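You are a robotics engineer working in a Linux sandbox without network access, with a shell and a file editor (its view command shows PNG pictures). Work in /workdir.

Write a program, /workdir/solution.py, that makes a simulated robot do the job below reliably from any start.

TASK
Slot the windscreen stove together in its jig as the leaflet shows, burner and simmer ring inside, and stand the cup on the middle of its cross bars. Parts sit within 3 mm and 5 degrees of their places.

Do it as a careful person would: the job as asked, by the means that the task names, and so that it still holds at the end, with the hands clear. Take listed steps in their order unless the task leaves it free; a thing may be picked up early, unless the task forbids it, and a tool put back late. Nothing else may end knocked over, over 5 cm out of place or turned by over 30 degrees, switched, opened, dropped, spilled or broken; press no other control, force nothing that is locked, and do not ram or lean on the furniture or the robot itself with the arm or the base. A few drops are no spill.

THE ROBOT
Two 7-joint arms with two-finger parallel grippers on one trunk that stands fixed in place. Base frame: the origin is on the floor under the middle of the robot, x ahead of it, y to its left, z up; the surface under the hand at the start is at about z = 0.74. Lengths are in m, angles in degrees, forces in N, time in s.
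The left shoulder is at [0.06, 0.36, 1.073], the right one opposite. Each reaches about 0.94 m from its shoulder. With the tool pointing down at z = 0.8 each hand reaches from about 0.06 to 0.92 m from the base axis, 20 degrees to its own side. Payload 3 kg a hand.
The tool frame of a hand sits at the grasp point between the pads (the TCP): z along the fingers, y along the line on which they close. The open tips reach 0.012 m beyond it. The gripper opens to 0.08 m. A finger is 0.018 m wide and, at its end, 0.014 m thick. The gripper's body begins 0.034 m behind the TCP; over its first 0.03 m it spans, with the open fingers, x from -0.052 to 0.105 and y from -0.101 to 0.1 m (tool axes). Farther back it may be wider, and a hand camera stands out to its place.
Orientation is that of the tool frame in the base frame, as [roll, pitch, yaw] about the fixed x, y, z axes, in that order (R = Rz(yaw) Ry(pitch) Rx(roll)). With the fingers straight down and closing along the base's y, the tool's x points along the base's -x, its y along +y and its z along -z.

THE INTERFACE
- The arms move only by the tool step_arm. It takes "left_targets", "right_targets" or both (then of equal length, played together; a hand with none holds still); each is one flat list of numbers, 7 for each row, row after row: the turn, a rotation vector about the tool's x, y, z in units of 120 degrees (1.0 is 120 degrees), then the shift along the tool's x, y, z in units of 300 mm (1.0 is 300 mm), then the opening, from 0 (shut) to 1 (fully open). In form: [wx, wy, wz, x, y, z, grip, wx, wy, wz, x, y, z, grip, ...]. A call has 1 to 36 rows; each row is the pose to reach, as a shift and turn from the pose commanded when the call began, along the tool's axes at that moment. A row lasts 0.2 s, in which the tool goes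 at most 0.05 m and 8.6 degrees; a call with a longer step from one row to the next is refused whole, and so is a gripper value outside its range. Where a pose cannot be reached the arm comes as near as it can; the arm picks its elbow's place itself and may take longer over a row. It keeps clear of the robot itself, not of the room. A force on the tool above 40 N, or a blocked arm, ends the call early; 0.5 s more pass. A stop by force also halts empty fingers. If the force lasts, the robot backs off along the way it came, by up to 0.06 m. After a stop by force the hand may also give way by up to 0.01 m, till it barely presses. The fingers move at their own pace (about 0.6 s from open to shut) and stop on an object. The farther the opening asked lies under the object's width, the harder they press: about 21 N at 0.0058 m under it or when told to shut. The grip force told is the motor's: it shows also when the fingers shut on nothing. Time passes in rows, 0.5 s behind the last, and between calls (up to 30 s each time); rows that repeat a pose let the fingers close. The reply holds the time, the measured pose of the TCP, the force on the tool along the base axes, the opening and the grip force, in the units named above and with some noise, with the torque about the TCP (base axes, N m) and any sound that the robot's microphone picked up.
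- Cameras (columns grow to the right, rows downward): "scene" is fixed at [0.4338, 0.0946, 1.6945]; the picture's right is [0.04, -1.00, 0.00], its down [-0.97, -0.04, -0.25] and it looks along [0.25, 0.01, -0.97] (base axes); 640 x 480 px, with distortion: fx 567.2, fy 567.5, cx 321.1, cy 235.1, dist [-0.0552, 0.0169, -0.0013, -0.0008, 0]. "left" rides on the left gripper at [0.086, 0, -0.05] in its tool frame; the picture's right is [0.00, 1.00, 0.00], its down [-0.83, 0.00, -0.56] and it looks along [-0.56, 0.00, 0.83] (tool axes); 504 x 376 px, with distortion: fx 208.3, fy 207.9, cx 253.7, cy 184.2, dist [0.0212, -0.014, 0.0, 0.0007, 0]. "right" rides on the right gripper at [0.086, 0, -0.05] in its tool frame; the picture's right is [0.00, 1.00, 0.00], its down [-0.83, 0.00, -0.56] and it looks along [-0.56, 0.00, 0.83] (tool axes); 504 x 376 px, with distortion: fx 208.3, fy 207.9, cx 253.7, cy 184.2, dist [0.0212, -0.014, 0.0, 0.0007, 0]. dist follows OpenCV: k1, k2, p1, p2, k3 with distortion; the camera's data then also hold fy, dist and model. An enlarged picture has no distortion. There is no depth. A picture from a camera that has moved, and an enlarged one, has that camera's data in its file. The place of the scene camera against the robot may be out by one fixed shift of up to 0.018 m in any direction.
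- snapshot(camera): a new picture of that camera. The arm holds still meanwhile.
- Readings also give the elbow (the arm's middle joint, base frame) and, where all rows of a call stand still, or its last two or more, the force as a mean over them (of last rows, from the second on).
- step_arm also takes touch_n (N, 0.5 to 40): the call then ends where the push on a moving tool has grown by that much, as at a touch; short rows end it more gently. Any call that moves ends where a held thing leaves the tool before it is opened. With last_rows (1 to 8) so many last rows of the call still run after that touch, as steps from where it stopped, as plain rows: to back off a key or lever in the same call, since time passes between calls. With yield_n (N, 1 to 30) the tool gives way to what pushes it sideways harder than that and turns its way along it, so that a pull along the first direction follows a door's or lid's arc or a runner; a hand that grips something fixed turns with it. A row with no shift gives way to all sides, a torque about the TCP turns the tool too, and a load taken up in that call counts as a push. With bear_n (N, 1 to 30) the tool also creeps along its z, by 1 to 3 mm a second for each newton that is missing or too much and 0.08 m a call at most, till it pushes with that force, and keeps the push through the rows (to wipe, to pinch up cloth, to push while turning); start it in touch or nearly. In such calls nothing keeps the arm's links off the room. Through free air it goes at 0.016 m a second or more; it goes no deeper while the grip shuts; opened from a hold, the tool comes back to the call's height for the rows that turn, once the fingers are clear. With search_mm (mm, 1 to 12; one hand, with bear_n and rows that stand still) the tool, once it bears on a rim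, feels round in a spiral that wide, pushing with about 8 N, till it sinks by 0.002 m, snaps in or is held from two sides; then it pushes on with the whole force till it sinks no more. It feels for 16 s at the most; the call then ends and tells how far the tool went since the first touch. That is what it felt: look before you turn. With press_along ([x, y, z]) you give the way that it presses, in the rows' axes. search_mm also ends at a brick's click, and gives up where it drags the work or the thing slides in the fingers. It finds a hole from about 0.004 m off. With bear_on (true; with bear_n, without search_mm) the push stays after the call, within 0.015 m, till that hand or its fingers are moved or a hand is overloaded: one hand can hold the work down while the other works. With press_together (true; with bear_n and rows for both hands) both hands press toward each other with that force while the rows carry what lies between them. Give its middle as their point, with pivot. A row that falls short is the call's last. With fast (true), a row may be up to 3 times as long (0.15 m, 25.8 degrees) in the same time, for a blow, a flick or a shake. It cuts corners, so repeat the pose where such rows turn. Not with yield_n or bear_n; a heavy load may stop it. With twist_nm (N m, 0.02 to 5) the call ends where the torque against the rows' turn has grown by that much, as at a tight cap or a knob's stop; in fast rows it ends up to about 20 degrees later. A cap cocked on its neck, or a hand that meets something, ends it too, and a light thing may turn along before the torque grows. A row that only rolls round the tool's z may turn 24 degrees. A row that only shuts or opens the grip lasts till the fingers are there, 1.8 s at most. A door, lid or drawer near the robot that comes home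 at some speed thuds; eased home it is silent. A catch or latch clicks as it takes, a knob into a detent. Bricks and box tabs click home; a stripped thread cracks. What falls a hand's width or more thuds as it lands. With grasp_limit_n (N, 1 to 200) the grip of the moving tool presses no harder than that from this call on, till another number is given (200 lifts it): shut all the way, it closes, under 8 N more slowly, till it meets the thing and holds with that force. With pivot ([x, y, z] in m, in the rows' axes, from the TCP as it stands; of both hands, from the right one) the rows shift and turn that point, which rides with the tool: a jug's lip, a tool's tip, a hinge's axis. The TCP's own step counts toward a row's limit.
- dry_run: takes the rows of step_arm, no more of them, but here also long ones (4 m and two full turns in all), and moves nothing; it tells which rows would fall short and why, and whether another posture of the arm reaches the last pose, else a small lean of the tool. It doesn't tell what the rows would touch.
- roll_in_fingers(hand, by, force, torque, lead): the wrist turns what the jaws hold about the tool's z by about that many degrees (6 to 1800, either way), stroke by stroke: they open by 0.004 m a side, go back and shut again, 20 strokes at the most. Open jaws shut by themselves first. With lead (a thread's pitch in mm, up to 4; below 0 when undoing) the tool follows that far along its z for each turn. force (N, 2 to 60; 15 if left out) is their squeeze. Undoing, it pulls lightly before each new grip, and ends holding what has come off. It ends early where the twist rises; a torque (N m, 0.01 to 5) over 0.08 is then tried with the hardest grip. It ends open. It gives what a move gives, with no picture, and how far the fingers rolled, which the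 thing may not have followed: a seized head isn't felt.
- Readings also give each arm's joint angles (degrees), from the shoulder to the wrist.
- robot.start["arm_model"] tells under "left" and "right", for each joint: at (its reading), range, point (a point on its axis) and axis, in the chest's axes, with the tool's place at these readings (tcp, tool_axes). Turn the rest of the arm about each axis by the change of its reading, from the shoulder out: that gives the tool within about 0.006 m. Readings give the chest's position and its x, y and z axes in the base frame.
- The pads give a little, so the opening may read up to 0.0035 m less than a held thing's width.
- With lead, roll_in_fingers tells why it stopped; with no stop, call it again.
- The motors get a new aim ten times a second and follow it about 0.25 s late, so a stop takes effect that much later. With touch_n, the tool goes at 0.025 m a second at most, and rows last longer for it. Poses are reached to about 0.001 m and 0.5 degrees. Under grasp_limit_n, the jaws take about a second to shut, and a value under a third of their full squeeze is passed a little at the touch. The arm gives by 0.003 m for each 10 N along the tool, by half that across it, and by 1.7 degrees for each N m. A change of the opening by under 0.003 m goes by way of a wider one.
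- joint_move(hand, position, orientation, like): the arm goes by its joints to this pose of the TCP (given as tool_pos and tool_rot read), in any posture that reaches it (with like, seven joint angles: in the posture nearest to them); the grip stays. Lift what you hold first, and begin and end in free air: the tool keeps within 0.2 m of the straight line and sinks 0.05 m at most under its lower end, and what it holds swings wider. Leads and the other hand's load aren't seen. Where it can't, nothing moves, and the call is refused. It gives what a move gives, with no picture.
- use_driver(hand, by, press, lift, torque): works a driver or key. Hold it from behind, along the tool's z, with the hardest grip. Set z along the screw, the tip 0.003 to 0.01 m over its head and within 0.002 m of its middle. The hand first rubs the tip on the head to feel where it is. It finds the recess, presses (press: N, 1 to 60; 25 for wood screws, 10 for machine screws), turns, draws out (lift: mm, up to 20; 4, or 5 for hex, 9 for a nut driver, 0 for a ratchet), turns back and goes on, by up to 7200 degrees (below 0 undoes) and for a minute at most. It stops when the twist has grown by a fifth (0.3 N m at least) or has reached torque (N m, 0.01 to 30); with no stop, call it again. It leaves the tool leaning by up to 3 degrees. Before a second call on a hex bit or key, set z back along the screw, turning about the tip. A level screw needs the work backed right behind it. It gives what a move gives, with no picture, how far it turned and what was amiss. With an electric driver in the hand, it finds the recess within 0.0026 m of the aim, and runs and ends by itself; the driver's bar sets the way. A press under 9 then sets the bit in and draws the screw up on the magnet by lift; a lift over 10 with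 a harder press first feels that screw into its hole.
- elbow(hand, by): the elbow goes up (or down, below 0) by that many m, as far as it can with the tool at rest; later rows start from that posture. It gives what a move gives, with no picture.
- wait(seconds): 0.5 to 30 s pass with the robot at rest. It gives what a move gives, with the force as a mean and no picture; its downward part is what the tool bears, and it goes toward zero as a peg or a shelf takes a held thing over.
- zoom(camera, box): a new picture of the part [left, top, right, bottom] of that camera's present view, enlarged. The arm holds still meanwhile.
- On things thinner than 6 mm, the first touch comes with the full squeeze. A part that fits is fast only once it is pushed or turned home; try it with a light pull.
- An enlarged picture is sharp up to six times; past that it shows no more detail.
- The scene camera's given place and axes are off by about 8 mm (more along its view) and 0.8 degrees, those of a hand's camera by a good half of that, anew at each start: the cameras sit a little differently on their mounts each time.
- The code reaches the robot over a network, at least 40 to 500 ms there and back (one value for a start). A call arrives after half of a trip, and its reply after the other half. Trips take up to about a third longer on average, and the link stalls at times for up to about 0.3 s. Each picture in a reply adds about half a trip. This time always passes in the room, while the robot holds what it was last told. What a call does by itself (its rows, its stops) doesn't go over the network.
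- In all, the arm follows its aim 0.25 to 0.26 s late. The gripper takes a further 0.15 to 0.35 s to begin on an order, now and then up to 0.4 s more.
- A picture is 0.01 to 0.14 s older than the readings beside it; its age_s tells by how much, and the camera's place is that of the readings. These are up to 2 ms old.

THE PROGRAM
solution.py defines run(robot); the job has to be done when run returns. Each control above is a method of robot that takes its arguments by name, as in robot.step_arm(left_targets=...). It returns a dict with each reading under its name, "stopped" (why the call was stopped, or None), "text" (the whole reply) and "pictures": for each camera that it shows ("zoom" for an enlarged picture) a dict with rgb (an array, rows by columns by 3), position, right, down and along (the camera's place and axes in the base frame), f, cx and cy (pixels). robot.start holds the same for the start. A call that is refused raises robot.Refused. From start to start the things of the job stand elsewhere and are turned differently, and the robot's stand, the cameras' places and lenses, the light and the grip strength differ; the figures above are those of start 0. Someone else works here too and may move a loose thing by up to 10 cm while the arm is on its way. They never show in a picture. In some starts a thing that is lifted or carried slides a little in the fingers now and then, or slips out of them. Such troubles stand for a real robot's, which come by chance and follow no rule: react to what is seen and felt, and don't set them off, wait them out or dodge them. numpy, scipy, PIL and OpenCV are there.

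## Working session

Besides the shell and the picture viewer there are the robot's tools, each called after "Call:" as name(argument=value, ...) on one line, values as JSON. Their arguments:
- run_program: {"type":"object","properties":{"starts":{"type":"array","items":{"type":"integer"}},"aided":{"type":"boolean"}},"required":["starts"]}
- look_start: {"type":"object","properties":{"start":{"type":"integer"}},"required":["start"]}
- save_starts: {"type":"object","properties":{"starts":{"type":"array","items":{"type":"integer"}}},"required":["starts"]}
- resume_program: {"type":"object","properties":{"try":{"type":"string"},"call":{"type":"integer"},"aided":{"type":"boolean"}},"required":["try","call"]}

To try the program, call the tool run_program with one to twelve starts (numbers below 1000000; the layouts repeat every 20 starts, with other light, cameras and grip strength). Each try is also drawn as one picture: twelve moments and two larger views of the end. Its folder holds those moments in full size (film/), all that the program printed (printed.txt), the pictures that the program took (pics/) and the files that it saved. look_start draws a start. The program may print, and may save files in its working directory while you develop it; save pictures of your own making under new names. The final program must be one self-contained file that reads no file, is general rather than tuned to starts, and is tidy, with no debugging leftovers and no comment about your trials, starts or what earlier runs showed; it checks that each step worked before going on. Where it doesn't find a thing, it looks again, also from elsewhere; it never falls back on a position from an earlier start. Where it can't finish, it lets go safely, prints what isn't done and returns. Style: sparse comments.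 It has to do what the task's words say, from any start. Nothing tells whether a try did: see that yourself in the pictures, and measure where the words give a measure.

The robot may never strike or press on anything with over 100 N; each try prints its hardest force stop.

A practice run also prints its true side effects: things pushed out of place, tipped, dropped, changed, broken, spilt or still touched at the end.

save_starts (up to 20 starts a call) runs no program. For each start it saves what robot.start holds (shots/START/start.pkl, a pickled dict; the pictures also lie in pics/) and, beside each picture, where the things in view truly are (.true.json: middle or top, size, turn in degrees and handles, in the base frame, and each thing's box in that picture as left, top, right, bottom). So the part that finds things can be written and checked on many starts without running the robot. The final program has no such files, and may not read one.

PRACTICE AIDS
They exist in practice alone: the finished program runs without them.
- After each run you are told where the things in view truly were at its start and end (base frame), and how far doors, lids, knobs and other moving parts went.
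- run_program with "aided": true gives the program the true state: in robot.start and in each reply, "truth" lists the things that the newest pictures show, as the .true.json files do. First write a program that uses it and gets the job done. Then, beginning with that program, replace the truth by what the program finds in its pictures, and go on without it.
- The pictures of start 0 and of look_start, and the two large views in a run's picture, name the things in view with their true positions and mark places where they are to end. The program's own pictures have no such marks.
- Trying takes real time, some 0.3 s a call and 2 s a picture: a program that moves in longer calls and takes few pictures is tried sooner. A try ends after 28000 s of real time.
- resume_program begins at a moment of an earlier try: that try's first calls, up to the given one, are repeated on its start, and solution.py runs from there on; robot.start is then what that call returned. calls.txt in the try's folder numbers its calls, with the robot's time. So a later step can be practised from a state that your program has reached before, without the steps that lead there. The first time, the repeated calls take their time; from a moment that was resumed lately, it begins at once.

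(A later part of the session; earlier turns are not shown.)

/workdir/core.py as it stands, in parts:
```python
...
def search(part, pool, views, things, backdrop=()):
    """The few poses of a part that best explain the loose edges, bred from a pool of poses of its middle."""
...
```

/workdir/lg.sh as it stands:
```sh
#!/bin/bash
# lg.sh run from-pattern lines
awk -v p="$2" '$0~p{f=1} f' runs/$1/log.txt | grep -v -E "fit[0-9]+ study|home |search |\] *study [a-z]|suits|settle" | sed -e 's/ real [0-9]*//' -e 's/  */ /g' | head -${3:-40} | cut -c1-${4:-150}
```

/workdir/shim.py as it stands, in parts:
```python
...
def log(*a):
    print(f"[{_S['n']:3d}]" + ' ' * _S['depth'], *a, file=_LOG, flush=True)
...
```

```bash
cd /workdir; for s in 38 33 31 49 50 51 52 53 54 55 56 57; do echo $s $(grep -E "FORCED" runs/022_start$s/log.txt | cut -c1-60) $(tail -1 runs/022_start$s/log.txt | cut -c1-50); grep TROUBLE runs/022_start$s/log.txt | grep -v forced| sed -e 's/  */ /g' | cut -c1-80 | head -4; done; ./lg.sh 022_start55 FORCED 44 120 | grep -v follow; echo;  ./lg.sh 022_start56 FORCED 30 120 | grep -v follow
```

```text
38 [ 98] FORCED DROP first side wall at [-9.3 -17.9 170.0 0.2 [383] END real 1097 sim 759.8 setbacks 3 []
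[147] TROUBLE the fingers missed the first side wall [0.0798, 0.0207]
[174] TROUBLE the fingers missed the first side wall [0.0798, 0.0209]
33 [234] FORCED DROP cup at [-18.4 -30.6 168.7 103.9 -146.8 0. [313] END real 876 sim 516.2 setbacks 1 []
31 [116] FORCED DROP second side wall at [60.4 168.8 119.9 0.2 [312] END real 860 sim 500.7 setbacks 1 []
49 [120] FORCED DROP second side wall at [57.3 167.5 168.4 -0. [357] END real 959 sim 608.0 setbacks 1 []
50 [312] FORCED DROP cup at [-118.5 -155.0 140.8 123.0 131.4 - [375] END real 1012 sim 673.3 setbacks 2 []
[229] TROUBLE the right arm stopped: stopped in row 7 (right hand): the held thi
51 [223] FORCED DROP cup at [-47.7 86.3 167.9 92.8 146.5 -6.2] [284] END real 794 sim 439.6 setbacks 1 []
52 [ 89] FORCED DROP first side wall at [60.2 121.8 170.0 0.1 [508] END real 1284 sim 892.1 setbacks 5 []
[261] TROUBLE the right arm stopped: stopped in row 8 (right hand): the held thi
[312] TROUBLE the fingers missed the red cross bar [0.08, 0.0001]
[353] TROUBLE the fingers missed the red cross bar [0.08, 0.0]
[394] TROUBLE the fingers missed the red cross bar [0.08, 0.0003]
53 [ 87] FORCED DROP first side wall at [43.1 65.1 171.3 -0.0 [312] END real 891 sim 531.7 setbacks 1 []
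54 [138] FORCED DROP first end wall at [58.7 220.5 115.8 -0.1 [302] END real 865 sim 533.3 setbacks 1 []
55 [191] FORCED DROP brass cross bar at [15.9 -41.7 129.3 -99. [845] END real 1900 sim 1371.7 setbacks 15 ['first
[277] TROUBLE the second end wall does not go in [0.08, 0.0017]
[319] TROUBLE the second end wall does not go in [0.08, 0.0017]
[405] TROUBLE the first end wall is no longer where it was [0.0005, 0.0796]
[419] TROUBLE the first end wall is no longer where it was [0.0, 0.0796]
56 [214] FORCED DROP brass cross bar at [9.0 -29.1 131.1 109.4 [544] END real 2613 sim 1335.8 setbacks 11 ['brass
[190] TROUBLE the fingers missed the brass cross bar [0.0799, 0.0166]
[290] TROUBLE there is no way to take the brass cross bar [0.0799, 0.08]
[318] TROUBLE there is no way to take the brass cross bar [0.0799, 0.08]
[344] TROUBLE there is no way to take the brass cross bar [0.0799, 0.08]
57 [122] FORCED DROP second side wall at [43.5 137.8 169.7 0.2 [334] END real 967 sim 702.5 setbacks 1 []
[191] FORCED DROP brass cross bar at [15.9 -41.7 129.3 -99.6 149.7 0.0]
[192] TRUTH blue jet burner [-1.1 -0.1 17.9] 0 13.0
[192] TRUTH brass simmer ring [-1.1 0.9 27.9] 0 134.0
[192] TRUTH silver side wall [3.0 -47.1 34.9] 2 0.0
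[192] TRUTH silver side wall [2.9 45.9 34.9] 0 0.0
[192] TRUTH black end wall [-44.1 -0.2 34.9] 2 -90.0
[192] TRUTH black end wall [48.9 -0.1 34.9] 2 90.0
[192] TRUTH brass cross bar [7.9 -23.1 45.9] 64 23.0
[193] TROUBLE forced drop [0.08, 0.0]
[193] recover brass cross bar t 312.3
[209] study -> [7.9 -23.0 46.4 -30.1 -73.8 -118.6]
[213] study -> [7.6 -23.5 46.1 -29.6 -74.0 -118.3]
[217] study -> [-46.1 -137.9 31.6 -0.0 0.1 22.0]
[221] study -> [49.5 0.2 35.0 -1.5 -1.5 89.7]
[225] study -> [-43.7 -0.3 34.9 -1.5 1.5 -90.3]
[229] study -> [-1.8 0.7 29.1 0.4 -0.5 152.9]
[229] build_in second end wall t 366.3
[233] study -> [49.5 -0.1 34.4 -1.1 -0.9 89.6]
[234] choose -> right h90 lean 0 span 2 n2 tip [0.0 0.0 -22.4] z [0.0 0.0 -1.0] cost 5.7
[236] fit70 confirm 0.98 m69 0.98/288 d [0.2 0.6 0.1 -1.6 -0.0 0.1] mid [48.8 0.1 34.5 -1.3 -1.2 89.8]
[238] TRUTH silver side wall [4.0 -47.1 34.9] 2 0.0
[238] TRUTH silver side wall [3.9 45.9 34.9] 0 0.0
[238] TRUTH black end wall [-42.1 -0.2 34.9] 1 -90.0
[238] TRUTH black end wall [49.9 -0.1 34.9] 0 90.0
[238] TRUTH brass cross bar [6.9 -23.1 45.9] 58 25.0
[238] grip -> right width 1.7 of 2.0
[239] TRUTH blue jet burner [-1.1 0.9 17.9] 0 14.0
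[239] TRUTH silver side wall [6.0 -47.1 34.9] 2 0.0
[239] TRUTH silver side wall [5.9 45.9 34.9] 1 0.0
[239] TRUTH black end wall [-41.1 -0.2 34.9] 0 -90.0
[239] TRUTH black end wall [51.9 -0.1 50.9] 0 90.0
[239] TRUTH brass cross bar [11.9 -28.1 33.9] 67 8.0
[240] TRUTH silver side wall [5.9 -46.1 34.9] 2 0.0
[241] TRUTH silver side wall [4.9 -46.1 34.9] 2 0.0
[241] TRUTH black end wall [-41.1 -0.2 34.9] 1 -90.0
[241] TRUTH black end wall [46.9 0.9 132.9] 0 90.0
[241] TRUTH brass cross bar [10.9 -28.1 33.9] 66 8.0
[245] fit71 measure 0.89 m197 0.87/401 0.90/341 d [-0.2 0.3 -0.9 0.1 -0.1 0.1] mid [46.5 0.7 133.4 0.3 -0.2 89.8]
[246] TRUTH black end wall [46.9 0.9 103.9] 0 90.0
[247] TRUTH black end wall [46.9 -0.1 104.9] 0 90.0
[249] step_arm right 31 {'touch_n': 6} F [0.4, 0.6, 0.5] w 0.0017 t 396.8 ['stopped in row 18 (right hand): touch']
[249] TRUTH silver side wall [4.9 -46.1 34.9] 1 0.0

[214] FORCED DROP brass cross bar at [9.0 -29.1 131.1 109.4 -142.9 0.2]
[215] TRUTH brass simmer ring [-1.9 0.0 28.2] 0 67.0
[215] TRUTH silver side wall [2.0 46.0 35.2] 0 1.0
[215] TRUTH black end wall [-45.0 0.0 35.2] 1 -91.0
[215] TRUTH black end wall [47.0 1.0 35.2] 2 89.0
[215] TRUTH brass cross bar [19.0 -3.0 43.2] 63 60.0
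[216] TROUBLE forced drop [0.0799, 0.0]
[216] recover brass cross bar t 428.7
[228] study -> False
[234] study -> False
[240] study -> False
[246] study -> False
[252] study -> [19.6 -3.9 41.4 -3.2 -72.9 -87.5]
[256] study -> [18.9 -2.7 42.2 -3.7 -70.9 -88.9]
[261] study -> [106.9 29.9 31.2 0.0 0.5 -67.3]
[265] study -> [47.8 1.0 34.3 -1.2 -1.2 89.1]
[270] study -> [-44.8 -0.3 34.6 0.7 0.9 88.9]
[275] study -> [-2.7 -0.4 28.5 -2.1 1.8 -108.1]
[275] build_in brass cross bar t 566.5
[280] study -> False
[286] study -> [19.0 -3.1 42.2 -1.4 -72.7 -86.9]
[290] study -> [18.9 -3.2 42.5 -3.4 -70.8 -88.8]
[290] choose -> None
[290] drag brass cross bar t 601.0
[290] TROUBLE there is no way to take the brass cross bar [0.0799, 0.08]
[290] recover brass cross bar t 601.0
```

```bash
cd /workdir; ./lg.sh 022_start56 "^.18[0-9]" 16 150 | grep -v follow; echo;  ./lg.sh 022_start38 "^.1[2-9][0-9]" 44 150 | grep -v -E "follow|BEAR|recover|build_in"
```

```text
[180] fit56 inspect 0.88 m149 0.78/263 0.94/301 d [0.8 -0.1 0.3 -0.0 -0.0 -0.1] mid [45.9 1.0 35.2 -0.1 0.2 89.7]
[180] build_in brass cross bar t 356.2
[184] study -> [60.2 -170.4 12.4 0.5 0.0 -0.0]
[185] choose -> right h-0 lean 8 span 2 n2 tip [0.0 0.0 -13.5] z [0.1 0.0 -1.0] cost 2.5
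[188] fit58 confirm 1.00 m59 1.00/153 d [-0.1 0.3 -0.1 0.1 -0.0 -0.0] mid [60.1 -170.0 12.3 0.1 -0.0 -0.0]
[190] TRUTH black end wall [45.0 1.0 35.2] 0 90.0
[190] TROUBLE the fingers missed the brass cross bar [0.0799, 0.0166]
[190] recover brass cross bar t 377.5
[200] build_in brass cross bar t 393.6
[204] study -> [60.3 -169.9 11.6 0.4 0.1 -0.1]
[205] choose -> right h-0 lean 0 span 2 n2 tip [0.0 0.0 -13.5] z [0.0 0.0 -1.0] cost 3.2
[208] fit61 confirm 0.98 m57 0.97/156 d [0.3 -0.5 0.3 0.2 -0.1 0.0] mid [60.6 -170.3 11.9 0.1 -0.1 -0.1]
[211] grip -> right width 1.7 of 2.0
[212] TRUTH brass cross bar [60.1 -171.0 27.2] 0 0.0

[120] study -> [-68.0 -222.5 31.5 -0.2 0.3 115.1]
[125] study -> [-1.0 0.7 29.0 0.9 0.3 144.0]
[129] study -> [8.6 -62.0 13.6 112.8 0.1 -0.2]
[129] choose -> None
[129] drag first side wall t 227.7
[133] fit46 confirm 0.93 m123 0.93/394 d [0.2 0.0 -0.3 -0.2 0.0 0.0] mid [8.8 -61.8 13.9 112.6 0.1 -0.2]
[134] step_arm right 31 {'touch_n': 2.5} F [-0.3, 0.2, 0.4] w 0.0 t 248.1 ['stopped in row 23 (right hand): touch']
[134] TRUTH silver side wall [9.0 -62.4 13.3] 112 0.0
[135] TRUTH silver side wall [-52.0 -66.4 13.3] 90 -4.0
[136] TRUTH silver side wall [-53.0 -66.4 12.3] 110 -1.0
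[140] study -> [-52.5 -66.7 11.7 110.3 -1.3 -1.0]
[141] choose -> right h-1 lean 0 span 60 n1 tip [-30.0 -9.3 -28.6] z [0.0 -0.9 0.3] cost 6.2
[144] fit52 confirm 0.91 m129 0.91/463 d [-0.2 0.2 -0.3 -0.1 -0.1 -0.2] mid [-52.8 -66.5 12.0 110.2 -1.2 -1.1]
[146] step_arm right 17 {'touch_n': 3} F [-0.3, -0.4, 0.4] w 0.0761 t 301.7 ['stopped in row 16 (right hand): touch']
[146] TRUTH silver side wall [59.9 171.6 32.3] 3 0.0
[146] TRUTH black end wall [59.9 218.6 32.3] 3 0.0
[146] TRUTH black end wall [60.0 -121.4 32.3] 3 0.0
[147] TRUTH silver side wall [-49.0 -63.4 22.3] 132 -2.0
[147] TROUBLE the fingers missed the first side wall [0.0798, 0.0207]
[148] TRUTH silver side wall [-50.0 -65.4 18.3] 123 3.0
[149] TRUTH silver side wall [-52.0 -72.4 11.3] 107 3.0
[157] study -> [-68.2 -222.0 31.9 0.3 0.0 115.1]
[162] study -> [-0.6 1.0 28.9 0.5 -0.7 144.0]
[167] study -> [-52.1 -72.1 11.6 107.0 2.8 3.0]
[168] choose -> right h3 lean 1 span 61 n1 tip [-30.0 -7.8 -29.6] z [-0.0 -1.0 0.3] cost 5.7
[171] fit57 confirm 0.93 m148 0.92/469 d [-0.1 0.1 0.2 0.1 -0.0 0.2] mid [-52.2 -72.2 11.6 107.1 2.6 3.2]
[173] step_arm right 16 {'touch_n': 3} F [0.2, 0.2, 0.0] w 0.0771 t 384.6 ['stopped in row 16 (right hand): touch']
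[173] TRUTH silver side wall [59.9 169.6 32.3] 0 0.0
[173] TRUTH black end wall [59.9 220.6 32.3] 0 0.0
[173] TRUTH black end wall [60.0 -119.4 32.3] 0 0.0
[174] TRUTH silver side wall [-48.0 -68.4 22.3] 132 3.0
[174] TROUBLE the fingers missed the first side wall [0.0798, 0.0209]
[175] TRUTH silver side wall [-49.0 -70.4 18.3] 123 8.0
[176] TRUTH silver side wall [-51.0 -80.4 11.3] 103 11.0
[184] study -> [-68.0 -222.1 31.7 0.2 0.0 115.1]
```

```bash
cd /workdir; ./lg.sh 022_start52 "^.25[6-9]" 70 150 | grep -v -E "follow|BEAR|recover|build_in" | grep -v -E "study -> \[-?[0-9.]+ -?[0-9.]+ (6[67]|3[45]|2[89])\." | head -44;  ./lg.sh 022_start50 "^.22[4-9]" 12 150
```

```text
[257] grip -> right width 1.8 of 2.0
[258] TRUTH red cross bar [60.0 -219.1 28.1] 0 0.0
[259] dry right hand would fall short: row 7, 8, 9 (row 7: joint 7 at its end (1 is at the shoulder); short by 0.008 m and 68.0 degrees; another postu
[261] step_arm right 12 {} F [-1.4, 1.3, 0.2] w 0.0 t 446.0 ['stopped in row 8 (right hand): the held thing left the tool; the commanded pose is now t
[261] TRUTH red cross bar [155.0 -254.2 -10.9] 90 93.0
[261] TROUBLE the right arm stopped: stopped in row 8 (right hand): the held thing left the tool; the commanded pose is now the measured one [0.08, 0.
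[277] study -> [155.1 -253.8 -11.3 67.7 71.9 71.3]
[281] study -> [155.5 -253.9 -11.6 68.2 72.3 71.1]
[285] study -> [4.6 -286.8 25.4 1.5 -21.8 171.6]
[305] study -> [155.1 -254.5 -10.9 67.8 72.0 71.5]
[306] choose -> right h93 lean 20 span 24 n1 tip [-41.0 4.2 -12.0] z [0.3 -0.9 0.0] cost 7.7
[309] fit79 confirm 0.99 m60 0.99/189 d [0.0 -0.3 0.3 0.0 -0.0 0.0] mid [155.5 -254.4 -11.3 67.9 72.0 71.5]
[311] step_arm right 16 {'touch_n': 3} F [-0.5, -0.2, 0.8] w 0.0398 t 533.5 ['stopped in row 15 (right hand): touch']
[312] TRUTH red cross bar [154.0 -255.2 -10.9] 90 92.0
[312] TROUBLE the fingers missed the red cross bar [0.08, 0.0001]
[316] TRUTH red cross bar [155.0 -256.2 -10.9] 90 91.0
[317] TRUTH red cross bar [154.0 -256.2 -10.9] 90 91.0
[326] study -> [4.8 -286.5 25.4 1.3 -22.1 171.6]
[346] study -> [154.5 -255.7 -11.2 69.0 70.5 70.0]
[347] choose -> right h91 lean 10 span 24 n1 tip [-41.0 2.7 -12.0] z [0.2 -1.0 0.0] cost 6.7
[350] fit87 confirm 0.98 m67 0.98/193 d [-0.4 -0.1 -0.1 -0.2 -0.1 -0.0] mid [154.4 -256.2 -11.3 68.9 70.4 70.0]
[352] step_arm right 16 {'touch_n': 3} F [-0.8, -0.3, -0.4] w 0.0397 t 608.4 ['stopped in row 14 (right hand): touch']
[353] TRUTH red cross bar [152.0 -257.2 -10.9] 90 90.0
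[353] TROUBLE the fingers missed the red cross bar [0.08, 0.0]
[357] TRUTH red cross bar [153.0 -257.2 -10.9] 90 90.0
[358] TRUTH red cross bar [152.0 -258.2 -10.9] 90 90.0
[367] study -> [4.6 -286.5 25.4 1.3 -21.9 171.6]
[375] study -> [-45.9 0.1 33.9 0.5 0.5 90.3]
[387] study -> [152.3 -257.6 -11.4 70.1 70.0 68.7]
[388] choose -> right h90 lean 10 span 24 n1 tip [-41.0 2.5 -12.0] z [0.2 -1.0 0.0] cost 6.2
[391] fit95 confirm 0.99 m60 0.99/169 d [-0.1 -0.1 -0.4 -0.3 0.1 -0.0] mid [151.9 -257.7 -11.4 69.7 69.8 68.9]
[393] step_arm right 16 {'touch_n': 3} F [-0.4, 0.8, 0.7] w 0.0398 t 680.7 ['stopped in row 12 (right hand): touch']
[394] TRUTH red cross bar [152.0 -259.2 -10.9] 90 87.0
[394] TROUBLE the fingers missed the red cross bar [0.08, 0.0003]
[398] TRUTH red cross bar [152.0 -260.2 -10.9] 90 87.0
[408] study -> [4.9 -286.7 25.3 1.5 -21.8 171.6]
[428] study -> [151.9 -260.0 -11.1 71.5 67.5 66.6]
[428] drag red cross bar t 732.2
[432] fit103 confirm 0.99 m83 0.99/232 d [0.2 -0.2 0.2 -0.7 -0.2 -0.1] mid [152.2 -259.8 -11.2 70.9 66.9 66.7]
[226] grip -> right width 1.5 of 2.0
[227] TRUTH red cross bar [60.9 -220.2 28.8] 0 0.0
[228] TRUTH red cross bar [59.9 -220.2 28.8] 0 0.0
[229] step_arm right 12 {} F [0.2, 2.0, -1.2] w 0.0002 t 404.6 ['stopped in row 7 (right hand): the held thing left the tool; the commanded pose is no
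[229] TRUTH red cross bar [22.9 -220.2 11.8] 4 0.0
[229] TROUBLE the right arm stopped: stopped in row 7 (right hand): the held thing left the tool; the commanded pose is now the measured one [0.0798, 
[229] recover red cross bar t 404.6
[239] fit64 follow_board 0.88 m330 0.80/873 0.98/715 d [-0.1 -0.2 -0.5 -0.0 0.1 0.0] mid [-0.1 -0.2 -0.5 -0.0 0.1 0.0]
[239] follow_board -> [645.0 40.2 752.2 0.0 -0.0 0.0]
[245] study -> [23.1 -220.0 12.8 5.1 -0.0 -0.0]
[249] study -> [23.5 -220.4 12.3 4.4 0.0 -0.1]
[253] study -> [-118.7 -156.0 31.3 -0.2 0.2 120.6]
```

```bash
cd /workdir; python - <<'E'
import glob,re
for f in sorted(glob.glob('runs/0[12][0-9]_*/log.txt')):
    if f<'runs/016': continue
    L=open(f).read().split('\n'); st=None
    for i,l in enumerate(L):
        if 'study ->' in l and '[' in l[8:]: st=l.split('->')[1]
        m=re.search(r'choose -> (\w+) h(\S+) lean (\d+) span (\d+) n1 (.*)',l)
        if m and int(m[4]) not in (2,48,54,59):
            r=next((x for x in L[i:] if 'grip ->' in x or 'TROUBLE' in x),'')
            if 'arm stopped' in r or 'met some' in r or 'no longer' in r: continue
            j=L.index(r,i); nxt=next((x for x in L[j+1:] if 'hand_over' in x or 'TROUBLE' in x),'') if 'grip' in r else ''
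            print(f[5:-8],'z',st.split()[2],'lean',m[3],'span',m[4],m[5][:42],'|',r[7:55].strip(),'|',nxt[7:40].strip())
E
```

```text
019_start18 z 0.7 lean 0 span 64 tip [30.0 1.0 -32.0] z [0.0 -1.0 -0.0] cos | grip -> left width 62.6 of 64.0 | hand_over t 787.8 real 1541
019_start23 z 0.8 lean 0 span 64 tip [30.0 1.2 -32.0] z [0.0 -1.0 -0.0] cos | grip -> left width 63.0 of 64.0 | hand_over t 357.8 real 715
021_start31 z 1.1 lean 0 span 64 tip [41.0 -5.0 -32.0] z [-0.0 -1.0 -0.0] c | grip -> left width 63.0 of 64.0 | hand_over t 1085.5 real 1549
021_start34 z 1.2 lean 10 span 24 tip [30.0 2.7 -12.0] z [0.2 -1.0 0.0] cost | grip -> right width 22.7 of 24.0 | hand_over t 593.1 real 892
021_start42 z 9.5 lean 12 span 64 tip [-18.0 -3.1 -32.2] z [-0.0 -1.0 -0.1]  | grip -> left width 62.5 of 63.9 | hand_over t 635.9 real 926
021_start43 z 12.9 lean 0 span 64 tip [41.0 -5.1 -32.0] z [0.0 -1.0 -0.0] co | grip -> right width 63.0 of 64.0 | hand_over t 353.5 real 568
021_start44 z 0.8 lean 0 span 64 tip [-30.0 0.8 -32.0] z [0.0 -1.0 -0.0] co | grip -> left width 62.9 of 64.0 | hand_over t 938.0 real 1779
021_start44 z 0.2 lean 10 span 64 tip [-30.0 2.3 -32.0] z [0.2 -1.0 -0.0] co | grip -> left width 62.8 of 64.0 | hand_over t 1207.4 real 2345
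022_start38 z 11.7 lean 0 span 60 tip [-30.0 -9.3 -28.6] z [0.0 -0.9 0.3] co | TROUBLE the fingers missed the first side wall [ | 
022_start38 z 11.6 lean 1 span 61 tip [-30.0 -7.8 -29.6] z [-0.0 -1.0 0.3] c | TROUBLE the fingers missed the first side wall [ | 
022_start38 z 10.8 lean 2 span 62 tip [-30.0 -5.8 -30.7] z [-0.0 -1.0 0.2] c | grip -> right width 60.8 of 62.4 | hand_over t 469.9 real 708
022_start49 z 9.8 lean 8 span 64 tip [30.0 -2.0 -32.0] z [-0.0 -1.0 0.0] co | grip -> left width 62.4 of 64.0 | hand_over t 347.3 real 550
022_start52 z 9.5 lean 9 span 64 tip [30.0 1.2 -32.0] z [0.0 -1.0 0.0] cost | grip -> left width 63.4 of 64.0 | hand_over t 235.9 real 377
022_start52 z -10.9 lean 20 span 24 tip [-41.0 4.2 -12.0] z [0.3 -0.9 0.0] cos | TROUBLE the fingers missed the red cross bar [0. | 
022_start52 z -11.2 lean 10 span 24 tip [-41.0 2.7 -12.0] z [0.2 -1.0 0.0] cos | TROUBLE the fingers missed the red cross bar [0. | 
022_start52 z -11.4 lean 10 span 24 tip [-41.0 2.5 -12.0] z [0.2 -1.0 0.0] cos | TROUBLE the fingers missed the red cross bar [0. | 
022_start52 z -11.4 lean 0 span 24 tip [30.0 1.1 -12.0] z [-0.0 -1.0 0.0] cos | grip -> right width 23.0 of 24.0 | hand_over t 791.4 real 1177
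022_start53 z 10.5 lean 10 span 64 tip [-41.0 1.2 -32.0] z [-0.0 -1.0 0.0] co | grip -> left width 63.1 of 64.0 | hand_over t 245.8 real 374
022_start57 z 11.7 lean 9 span 61 tip [41.0 -6.6 -29.9] z [0.2 -0.9 0.3] cos | grip -> left width 60.3 of 61.0 | hand_over t 381.4 real 546
```

```bash
cd /workdir && ls && wc -l src/*.py && cat build.sh && cat src/a_geo.py src/b_models.py
```

```text
build.sh
core.py
dev.py
ed.py
exp1.py
exp2.py
fm.sh
geo.py
good_v1.py
good_v2.py
lg.sh
lib0.py
mock.py
mont.py
pics
refit.py
runs
shim.py
shots
solution.py
src
src_v2
start0
t1.py
t10.py
t11.py
t12.py
t13.py
t14.py
t15.py
t16.py
t17.py
t18.py
t2.py
t3.py
t4.py
t5.py
t6.py
t7.py
t8.py
t9.py
tmp
tp.py
tq.py
ts.py
ts2.py
ts3.py
vis.py
   98 src/a_geo.py
  246 src/b_models.py
  299 src/c_vision.py
  219 src/d_arms.py
  175 src/e_plan.py
  217 src/f_scene.py
  263 src/g_hands.py
  168 src/h_job.py
 1685 total
#!/bin/bash
# build.sh [dev [DROPS [FROM [SEED [FAR [DRAGS]]]]]]
cd /workdir
cat src/[a-z]_*.py > core.py
if [ "$1" = dev ]; then (cat core.py; echo "DROPS, DROP_FROM, DROP_SEED, DROP_FAR, DRAGS = ${2:-0}, ${3:-[0,1,2,3,4,5,6,7,8]}, ${4:-0}, ${5:-0.8}, ${6:-[]}"; cat shim.py) > solution.py; else cp core.py solution.py; fi
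"""Builds the windscreen stove in the leaflet's order and stands the cup on it.

Both hand cameras are first calibrated on the jig. Each part is then found by fitting its edges,
grasped clear of its neighbours, measured again in the fingers just above its place,
lowered by touch, and checked once it is let go.
"""
import collections
import contextlib
import functools
import heapq
import itertools

import cv2
import numpy as np
from scipy.optimize import least_squares
from scipy.spatial.transform import Rotation as Rot

MM = 0.001
X, Y, Z = np.eye(3)
MM_DEG = np.array([MM] * 3 + [np.pi / 180] * 3)


class Trouble(Exception):
    """A step did not work."""


# ---------------------------------------------------------------- geometry

def unit(v):
    return v / np.maximum(np.linalg.norm(v, axis=-1, keepdims=True), 1e-12)


def frame(R=None, p=(0, 0, 0)):
    T = np.eye(4)
    if R is not None:
        T[:3, :3] = R
    T[:3, 3] = p
    return T


def turn(axis, degrees):
    return frame(Rot.from_rotvec(np.asarray(axis, float) * degrees, degrees=True).as_matrix())


def shift(x=0.0, y=0.0, z=0.0):
    return frame(p=(x, y, z))


def twist(v):
    """The pose, or poses, of a shift and a rotation vector."""
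    T = np.tile(np.eye(4), v.shape[:-1] + (1, 1))
    T[..., :3, :3], T[..., :3, 3] = Rot.from_rotvec(v[..., 3:]).as_matrix(), v[..., :3]
    return T


def untwist(T):
    return np.r_[T[:3, 3], Rot.from_matrix(T[:3, :3]).as_rotvec()]


def inv(T):
    return frame(T[:3, :3].T, -T[:3, :3].T @ T[:3, 3])


def apply(T, P):
    return np.asarray(P) @ T[:3, :3].T + T[:3, 3]


def swing(a, b):
    """The smallest turn that takes direction a to b."""
    axis = np.cross(a, b)
    if np.linalg.norm(axis) < 1e-9:
        return np.eye(4) if a @ b > 0 else turn(X, 180)
    return turn(unit(axis), between(a, b))


def between(a, b):
    return np.degrees(np.arctan2(np.linalg.norm(np.cross(a, b)), np.dot(a, b)))


def apart(A, B):
    """Distance and angle between two poses."""
    d = untwist(inv(A) @ B)
    return np.linalg.norm(d[:3]), np.degrees(np.linalg.norm(d[3:]))


def turned_about(point, rotation):
    return shift(*point) @ rotation @ shift(*-np.asarray(point))


def bearing(v):
    return np.degrees(np.arctan2(v[1], v[0]))


def circle(n):
    a = np.linspace(0, 2 * np.pi, n, endpoint=False)
    return np.c_[np.cos(a), np.sin(a), 0 * a]


# ---------------------------------------------------------------- solids (sizes given in mm)

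class Box:
    """A plain block in the frame `at` that only hides things or is in the way."""

    def __init__(self, x0, x1, y0, y1, z0, z1, at=np.eye(4)):
        self.at = at
        self.lo = np.array([min(x0, x1), min(y0, y1), min(z0, z1)]) * MM
        self.hi = np.array([max(x0, x1), max(y0, y1), max(z0, z1)]) * MM

    def inside(self, P):
        return np.ones(P.shape[:-1], bool)

    def distance(self, P):
        d = np.abs(apply(inv(self.at), P) - (self.lo + self.hi) / 2) - (self.hi - self.lo) / 2
        return np.linalg.norm(np.maximum(d, 0), axis=-1) + np.minimum(d.max(-1), 0)

    def skin(self, step):
        """Points all over the faces."""
        lines = [np.linspace(a, b, 2 + int((b - a) / step)) for a, b in zip(self.lo, self.hi)]
        P = np.stack(np.meshgrid(*lines), -1).reshape(-1, 3)
        return apply(self.at, P[np.any((P == self.lo) | (P == self.hi), 1)])


class Prism(Box):
    """An outline with holes, drawn out along the z of the frame `at`."""

    def __init__(self, outline, z0, z1, at=np.eye(4), holes=(), step=2.0, weight=1.0):
        loops = [np.array(loop, float) * MM for loop in (outline, *holes)]
        z0, z1 = z0 * MM, z1 * MM
        self.at, self.weight = at, weight
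        self.lo, self.hi = np.r_[loops[0].min(0), z0], np.r_[loops[0].max(0), z1]
        self.cell = max(0.1 * MM, (self.hi - self.lo)[:2].max() / 1200)
        self.mask = np.zeros(np.ceil((self.hi - self.lo)[1::-1] / self.cell).astype(int) + 1, np.uint8)
        rows = []

        def edge(a, b, n1, n2):
            n = max(1, round(np.linalg.norm(b - a) / (step * MM)))
            rows.extend((a + (b - a) * (i + 0.5) / n, unit(b - a), n1, n2) for i in range(n))

        for k, loop in enumerate(loops):
            corners = np.round((loop - self.lo[:2]) / self.cell * 16).astype(np.int32)
            cv2.fillPoly(self.mask, [corners], int(k == 0), shift=4)
            ahead = np.roll(loop, -1, 0)
            sense = np.sign(np.sum(loop[:, 0] * ahead[:, 1] - loop[:, 1] * ahead[:, 0])) * (-1 if k else 1)
            d = unit(ahead - loop)
            out = np.c_[d[:, 1], -d[:, 0], np.zeros(len(d))] * sense
            for i, (a, b) in enumerate(zip(loop, ahead)):
                edge(np.r_[a, z0], np.r_[b, z0], out[i], -Z)
                edge(np.r_[a, z1], np.r_[b, z1], out[i], Z)
                if out[i] @ out[i - 1] < 0.85:
                    edge(np.r_[a, z0], np.r_[a, z1], out[i], out[i - 1])
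        rows = np.array(rows)
        self.points = apply(at, rows[:, 0])
        self.tangents, self.n1, self.n2 = (rows[:, i] @ at[:3, :3].T for i in (1, 2, 3))

    def edges(self, eye):
        """Points, tangents, outward directions and weights of the edges that face the eye."""
        ray = unit(eye - self.points)
        f1, f2 = np.sum(ray * self.n1, 1), np.sum(ray * self.n2, 1)
        ok = np.maximum(f1, f2) > 0
        w = np.where(np.minimum(f1, f2) < 0.02, 1.0, 0.4) * self.weight
        return self.points[ok], self.tangents[ok], unit(self.n1 + self.n2)[ok], w[ok]

    def inside(self, P):
        ij = np.round((P[..., :2] - self.lo[:2]) / self.cell).astype(int)
        ij = np.clip(ij, 0, np.array(self.mask.shape[::-1]) - 1)
        return self.mask[ij[..., 1], ij[..., 0]] > 0


class Tube:
    """A round solid about z. `rims` gives the weights of its circles: outer and inner, foot and top."""

    def __init__(self, r0, r1, z0, z1, rims=(1, 1, 1, 1)):
        self.at, self.r0, self.r1 = np.eye(4), r0 * MM, r1 * MM
        self.lo, self.hi = np.array([-r1, -r1, z0]) * MM, np.array([r1, r1, z1]) * MM
        self.rims = list(zip(itertools.product(((self.r1, 1), (self.r0, -1)), ((z0 * MM, -Z), (z1 * MM, Z))), rims))
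        self.points = np.concatenate([circle(48) * self.r1 + Z * z * MM
                                      for z in np.linspace(z0, z1, 2 + int((z1 - z0) / 8))])

    def edges(self, eye):
        out, rows = circle(72), []
        for ((r, sense), (z, end)), weight in self.rims:
            P = out * r + Z * z
            ray = unit(eye - P)
            ok = np.maximum(np.sum(ray * out, 1) * sense, ray @ end) > 0
            rows.append((P[ok], np.cross(Z, out)[ok], unit(out * sense + end)[ok], np.full(ok.sum(), weight * (r > 0))))
        far = np.hypot(*eye[:2])
        z = np.arange(self.lo[2] + MM, self.hi[2], 2 * MM)
        for side in (-1, 1) if far > self.r1 * 1.05 else ():
            a = np.arctan2(eye[1], eye[0]) + side * np.arccos(self.r1 / far)
            n = np.tile([np.cos(a), np.sin(a), 0], (len(z), 1))
            rows.append((n * self.r1 + z[:, None] * Z, 0 * n + Z, n, np.ones(len(z))))
        return tuple(np.concatenate(column) for column in zip(*rows))

    def inside(self, P):
        r = np.hypot(P[..., 0], P[..., 1])
        return (r >= self.r0) & (r <= self.r1)

    def distance(self, P):
        out = np.hypot(P[..., 0], P[..., 1]) - self.r1
        up = np.maximum(self.lo[2] - P[..., 2], P[..., 2] - self.hi[2])
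        return np.hypot(np.maximum(out, 0), np.maximum(up, 0)) + np.minimum(np.maximum(out, up), 0)


def block(x0, x1, y0, y1, z0, z1, **options):
    return Prism([(x0, y0), (x1, y0), (x1, y1), (x0, y1)], z0, z1, **options)


def edges_of(solids, eye):
    return [np.concatenate(column) for column in zip(*(solid.edges(eye) for solid in solids))]


def unhidden(P, eye, things):
    """Which of the points the eye sees past the (solids, pose) pairs."""
    free = np.ones(len(P), bool)
    for solids, T in things:
        for solid in solids:
            back = inv(T @ solid.at)
            a = apply(back, P)
            d = apply(back, eye) - a
            d[np.abs(d) < 1e-9] = 1e-9
            t0, t1 = (solid.lo - a) / d, (solid.hi - a) / d
            near, far = np.maximum(np.minimum(t0, t1).max(1), 0), np.minimum(np.maximum(t0, t1).min(1), 1)
            hit = free & (near < far)
            if hit.any():
                t = near[hit, None] + (far - near)[hit, None] * np.linspace(0.01, 0.99, 20)
                free[hit] = ~solid.inside(a[hit, None] + d[hit, None] * t[..., None]).any(1)
    return free


# ---------------------------------------------------------------- the kit
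# The board's frame is at the middle of its top, x away from the robot.

BOARD_Z, BOARD_THICK = 0.752, 12 * MM
FLOOR_TOP, SPAN = 3.0, 46.0
RACK_X, RACKS = 60, ((120, 12), (170, 12), (220, 12), (-120, 12), (-170, 8), (-220, 8))

BOARD = block(-140, 140, -260, 260, -12, 0, step=4)
TABLE = Box(-900, 900, -1500, 1500, -100, -12)
LEAFLET = Box(0, 340, -280, 280, -80, 0, at=shift(172 * MM, 0, -BOARD_THICK) @ turn(Y, -55))
BACK_ROW = [Box(135, 400, 300, 1200, -12, 85), Box(190, 400, -350, -900, -12, 60)]
RACK_BLOCKS = [block(RACK_X - 28, RACK_X + 28, y + s * 1.3, y + s * 8, 0, h, step=4)
               for y, h in RACKS for s in (-1, 1)]
JIG = [solid for s in (-1, 1) for solid in (block(-70.3, 70.3, s * 61.35, s * 70.3, 0, 4.1, weight=0.6),
                                            block(s * 61.35, s * 70.3, -60.2, 60.2, 0, 4.1, weight=0.6))]
RAIL = np.array([(1.2, FLOOR_TOP), (4.15, FLOOR_TOP), (4.15, 17.1), (2.63, 17.1), (1.2, 14.6)])
FLOOR = [block(-59.8, 59.8, -59.8, 59.8, 0, FLOOR_TOP), Tube(25.7, 27.7, FLOOR_TOP, 6.1, rims=(0, 0.5, 0, 0.7))] + [
    Prism(RAIL * [side, 1] + [y, 0], -30, 30, at=frame(np.array([Y, Z, X]).T))
    for y in (-SPAN, SPAN) for side in (-1, 1)]


def sheet(height, lower, upper, holes_at=None):
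    """A 114 mm plate along x with chamfered slots (x, depth) from below and from above."""
    def side(slots):
        points = [(-57, 1.5), (-55.5, 0)]
        for x, depth in slots:
            points += [(x - 4.1, 0), (x - 1.6, 2.5), (x - 1.6, depth), (x + 1.6, depth), (x + 1.6, 2.5), (x + 4.1, 0)]
        return np.array(points + [(55.5, 0), (57, 1.5)])

    outline = np.r_[side(lower), (side(upper) * [1, -1] + [0, height])[::-1]]
    holes = [circle(12)[:, :2] * 3.5 + [x, holes_at] for x in range(-30, 31, 12) if holes_at]
    return [Prism(outline, -1, 1, at=turn(X, 90), holes=holes)]


class Part:
    """A piece of the kit. Its frame is at the middle of its foot, z up when built in.

    It goes in by `sinks`, and the fingertips reach `depth` down its sides. Each of `turns` leaves it the same.
    `sketch` holds the closed loops of its rough outline about its middle. A fit that scores `sure` is beyond doubt.
    """

    def __init__(self, name, solids, height, goal, sinks, depth):
        self.name, self.solids, self.goal = name, list(solids), goal
        self.height, self.sinks, self.depth = height * MM, sinks * MM, depth * MM
        self.points = np.concatenate([solid.points for solid in solids])
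        self.middle = Z * self.height / 2
        self.flip = turned_about(self.middle, turn(Y, 180))
        self.pose = self.whereabouts = None
        self.placed, self.rests_on, self.misses = False, [], 0

    @property
    def centre(self):
        return apply(self.pose, self.middle)

    def change(self, A, B):
        """How far its middle and its upright differ between two poses."""
        return np.linalg.norm(apply(A, self.middle) - apply(B, self.middle)), between(A[:3, 2], B[:3, 2])


class Plate(Part):
    width, reach, feet, sure = 2 * MM, 66 * MM, np.outer((-SPAN, SPAN), X) * MM, 0.76
    turns = [turn(Z, 0), turn(Z, 180)]

    def __init__(self, name, solids, height, goal, sinks, depth, rack, crossed=False):
        super().__init__(name, solids, height, goal, sinks, depth)
        self.rack, self.crossed = shift(RACK_X * MM, RACKS[rack][0] * MM), crossed
        corners = np.array([(-57, 0, -height / 2), (57, 0, -height / 2), (57, 0, height / 2), (-57, 0, height / 2)]) * MM
        self.sketch = np.concatenate([np.linspace(a, b, round(np.linalg.norm(b - a) / 0.014), endpoint=False)
                                      for a, b in zip(corners, np.roll(corners, -1, 0))])[None]


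class Round(Part):
    feet, sure = np.zeros((1, 3)), 0.68
    turns = [turn(Z, yaw) for yaw in range(0, 360, 9)]

    def __init__(self, name, solids, height, goal, sinks, depth, radius, colour, paint):
        super().__init__(name, solids, height, goal, sinks, depth)
        self.width, self.reach, self.colour = 2 * radius * MM, np.hypot(radius, height / 2) * MM, colour
        self.sketch = np.array([circle(14) * (radius + 0.5) * MM + end * self.middle for end in (-1, 1)])
        self.paint = np.concatenate([(circle(36) * r + Z * z) * MM for r, z, _ in paint])
        self.paint_normals = np.concatenate([circle(36) * (up == 0) + Z * up for _, _, up in paint])


def make_kit():
    """The parts in the leaflet's order, with their places on the floor plate."""
    def place(x, y, z, yaw=0):
        return shift(x * MM, y * MM, (FLOOR_TOP + z) * MM) @ turn(Z, yaw)

    slots, notches = [(-SPAN, 32.3), (SPAN, 32.3)], [(-SPAN, 6), (SPAN, 6)]
    side_wall = sheet(64, [], [slots[0], (0, 6), slots[1]], holes_at=24)
    end_wall = sheet(64, slots, [(0, 6)], holes_at=13)
    burner = [Tube(0, 24, 0, 26, rims=(0.6, 0, 0, 0)), Tube(0, 24.3, 26, 27, rims=(0.3, 0.3, 0, 0)),
              Tube(0, 23.6, 27, 29.6, rims=(0, 0.7, 0, 0)), Tube(0, 15, 29.6, 30, rims=(0, 2, 0, 0))]
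    ring = [Tube(25, 27, 0, 11, rims=(1, 0.7, 0.5, 0)), Tube(10.1, 26.3, 10, 12, rims=(0, 0.3, 0.4, 2))]
    cup = [Tube(27.2, 29, 0.4, 61.6, rims=(0.7, 0.6, 0, 1)), Tube(0, 27.2, 0, 2, rims=(0, 0, 0, 0)),
           Tube(29, 29.6, 42, 54.2, rims=(1, 1, 0, 0))]
    ring_paint = ([(r, 12.3, 1) for r in (13, 18, 22, 25)] + [(27.3, z, 0) for z in (3, 8)]
                  + [(r, 9.7, -1) for r in (13, 18, 22)])
    kit = [
        Round('burner', burner, 30, place(0, 0, 0), 3.5, 22, 24, 'blue', [(24.4, z, 0) for z in range(3, 25, 4)]),
        Round('simmer ring', ring, 12, place(0, 0, 20), 10, 9.5, 27, 'brass', ring_paint),
        Plate('first side wall', side_wall, 64, place(0, -SPAN, 0), 14.5, 28, rack=0),
        Plate('second side wall', side_wall, 64, place(0, SPAN, 0), 14.5, 28, rack=1),
        Plate('first end wall', end_wall, 64, place(SPAN, 0, 0, 90), 64, 28, rack=2),
        Plate('second end wall', end_wall, 64, place(-SPAN, 0, 0, 90), 64, 28, rack=3),
        Plate('brass cross bar', sheet(24, notches, [(0, 12)]), 24, place(0, 0, 52, 90), 12, 13.5, rack=4),
        Plate('red cross bar', sheet(24, [notches[0], (0, 12), notches[1]], []), 24, place(0, 0, 52), 24, 13.5,
              rack=5, crossed=True),
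        Round('cup', cup, 62, place(0, 0, 76), 0, 32, 29.6, 'orange', [(30, z, 0) for z in (44, 48, 52)]),
    ]
    for k, below in ((1, [0]), (4, [2, 3]), (5, [2, 3]), (6, [2, 3]), (7, [4, 5]), (8, [6, 7])):
        kit[k].rests_on = [kit[i] for i in below]
    return kit
```

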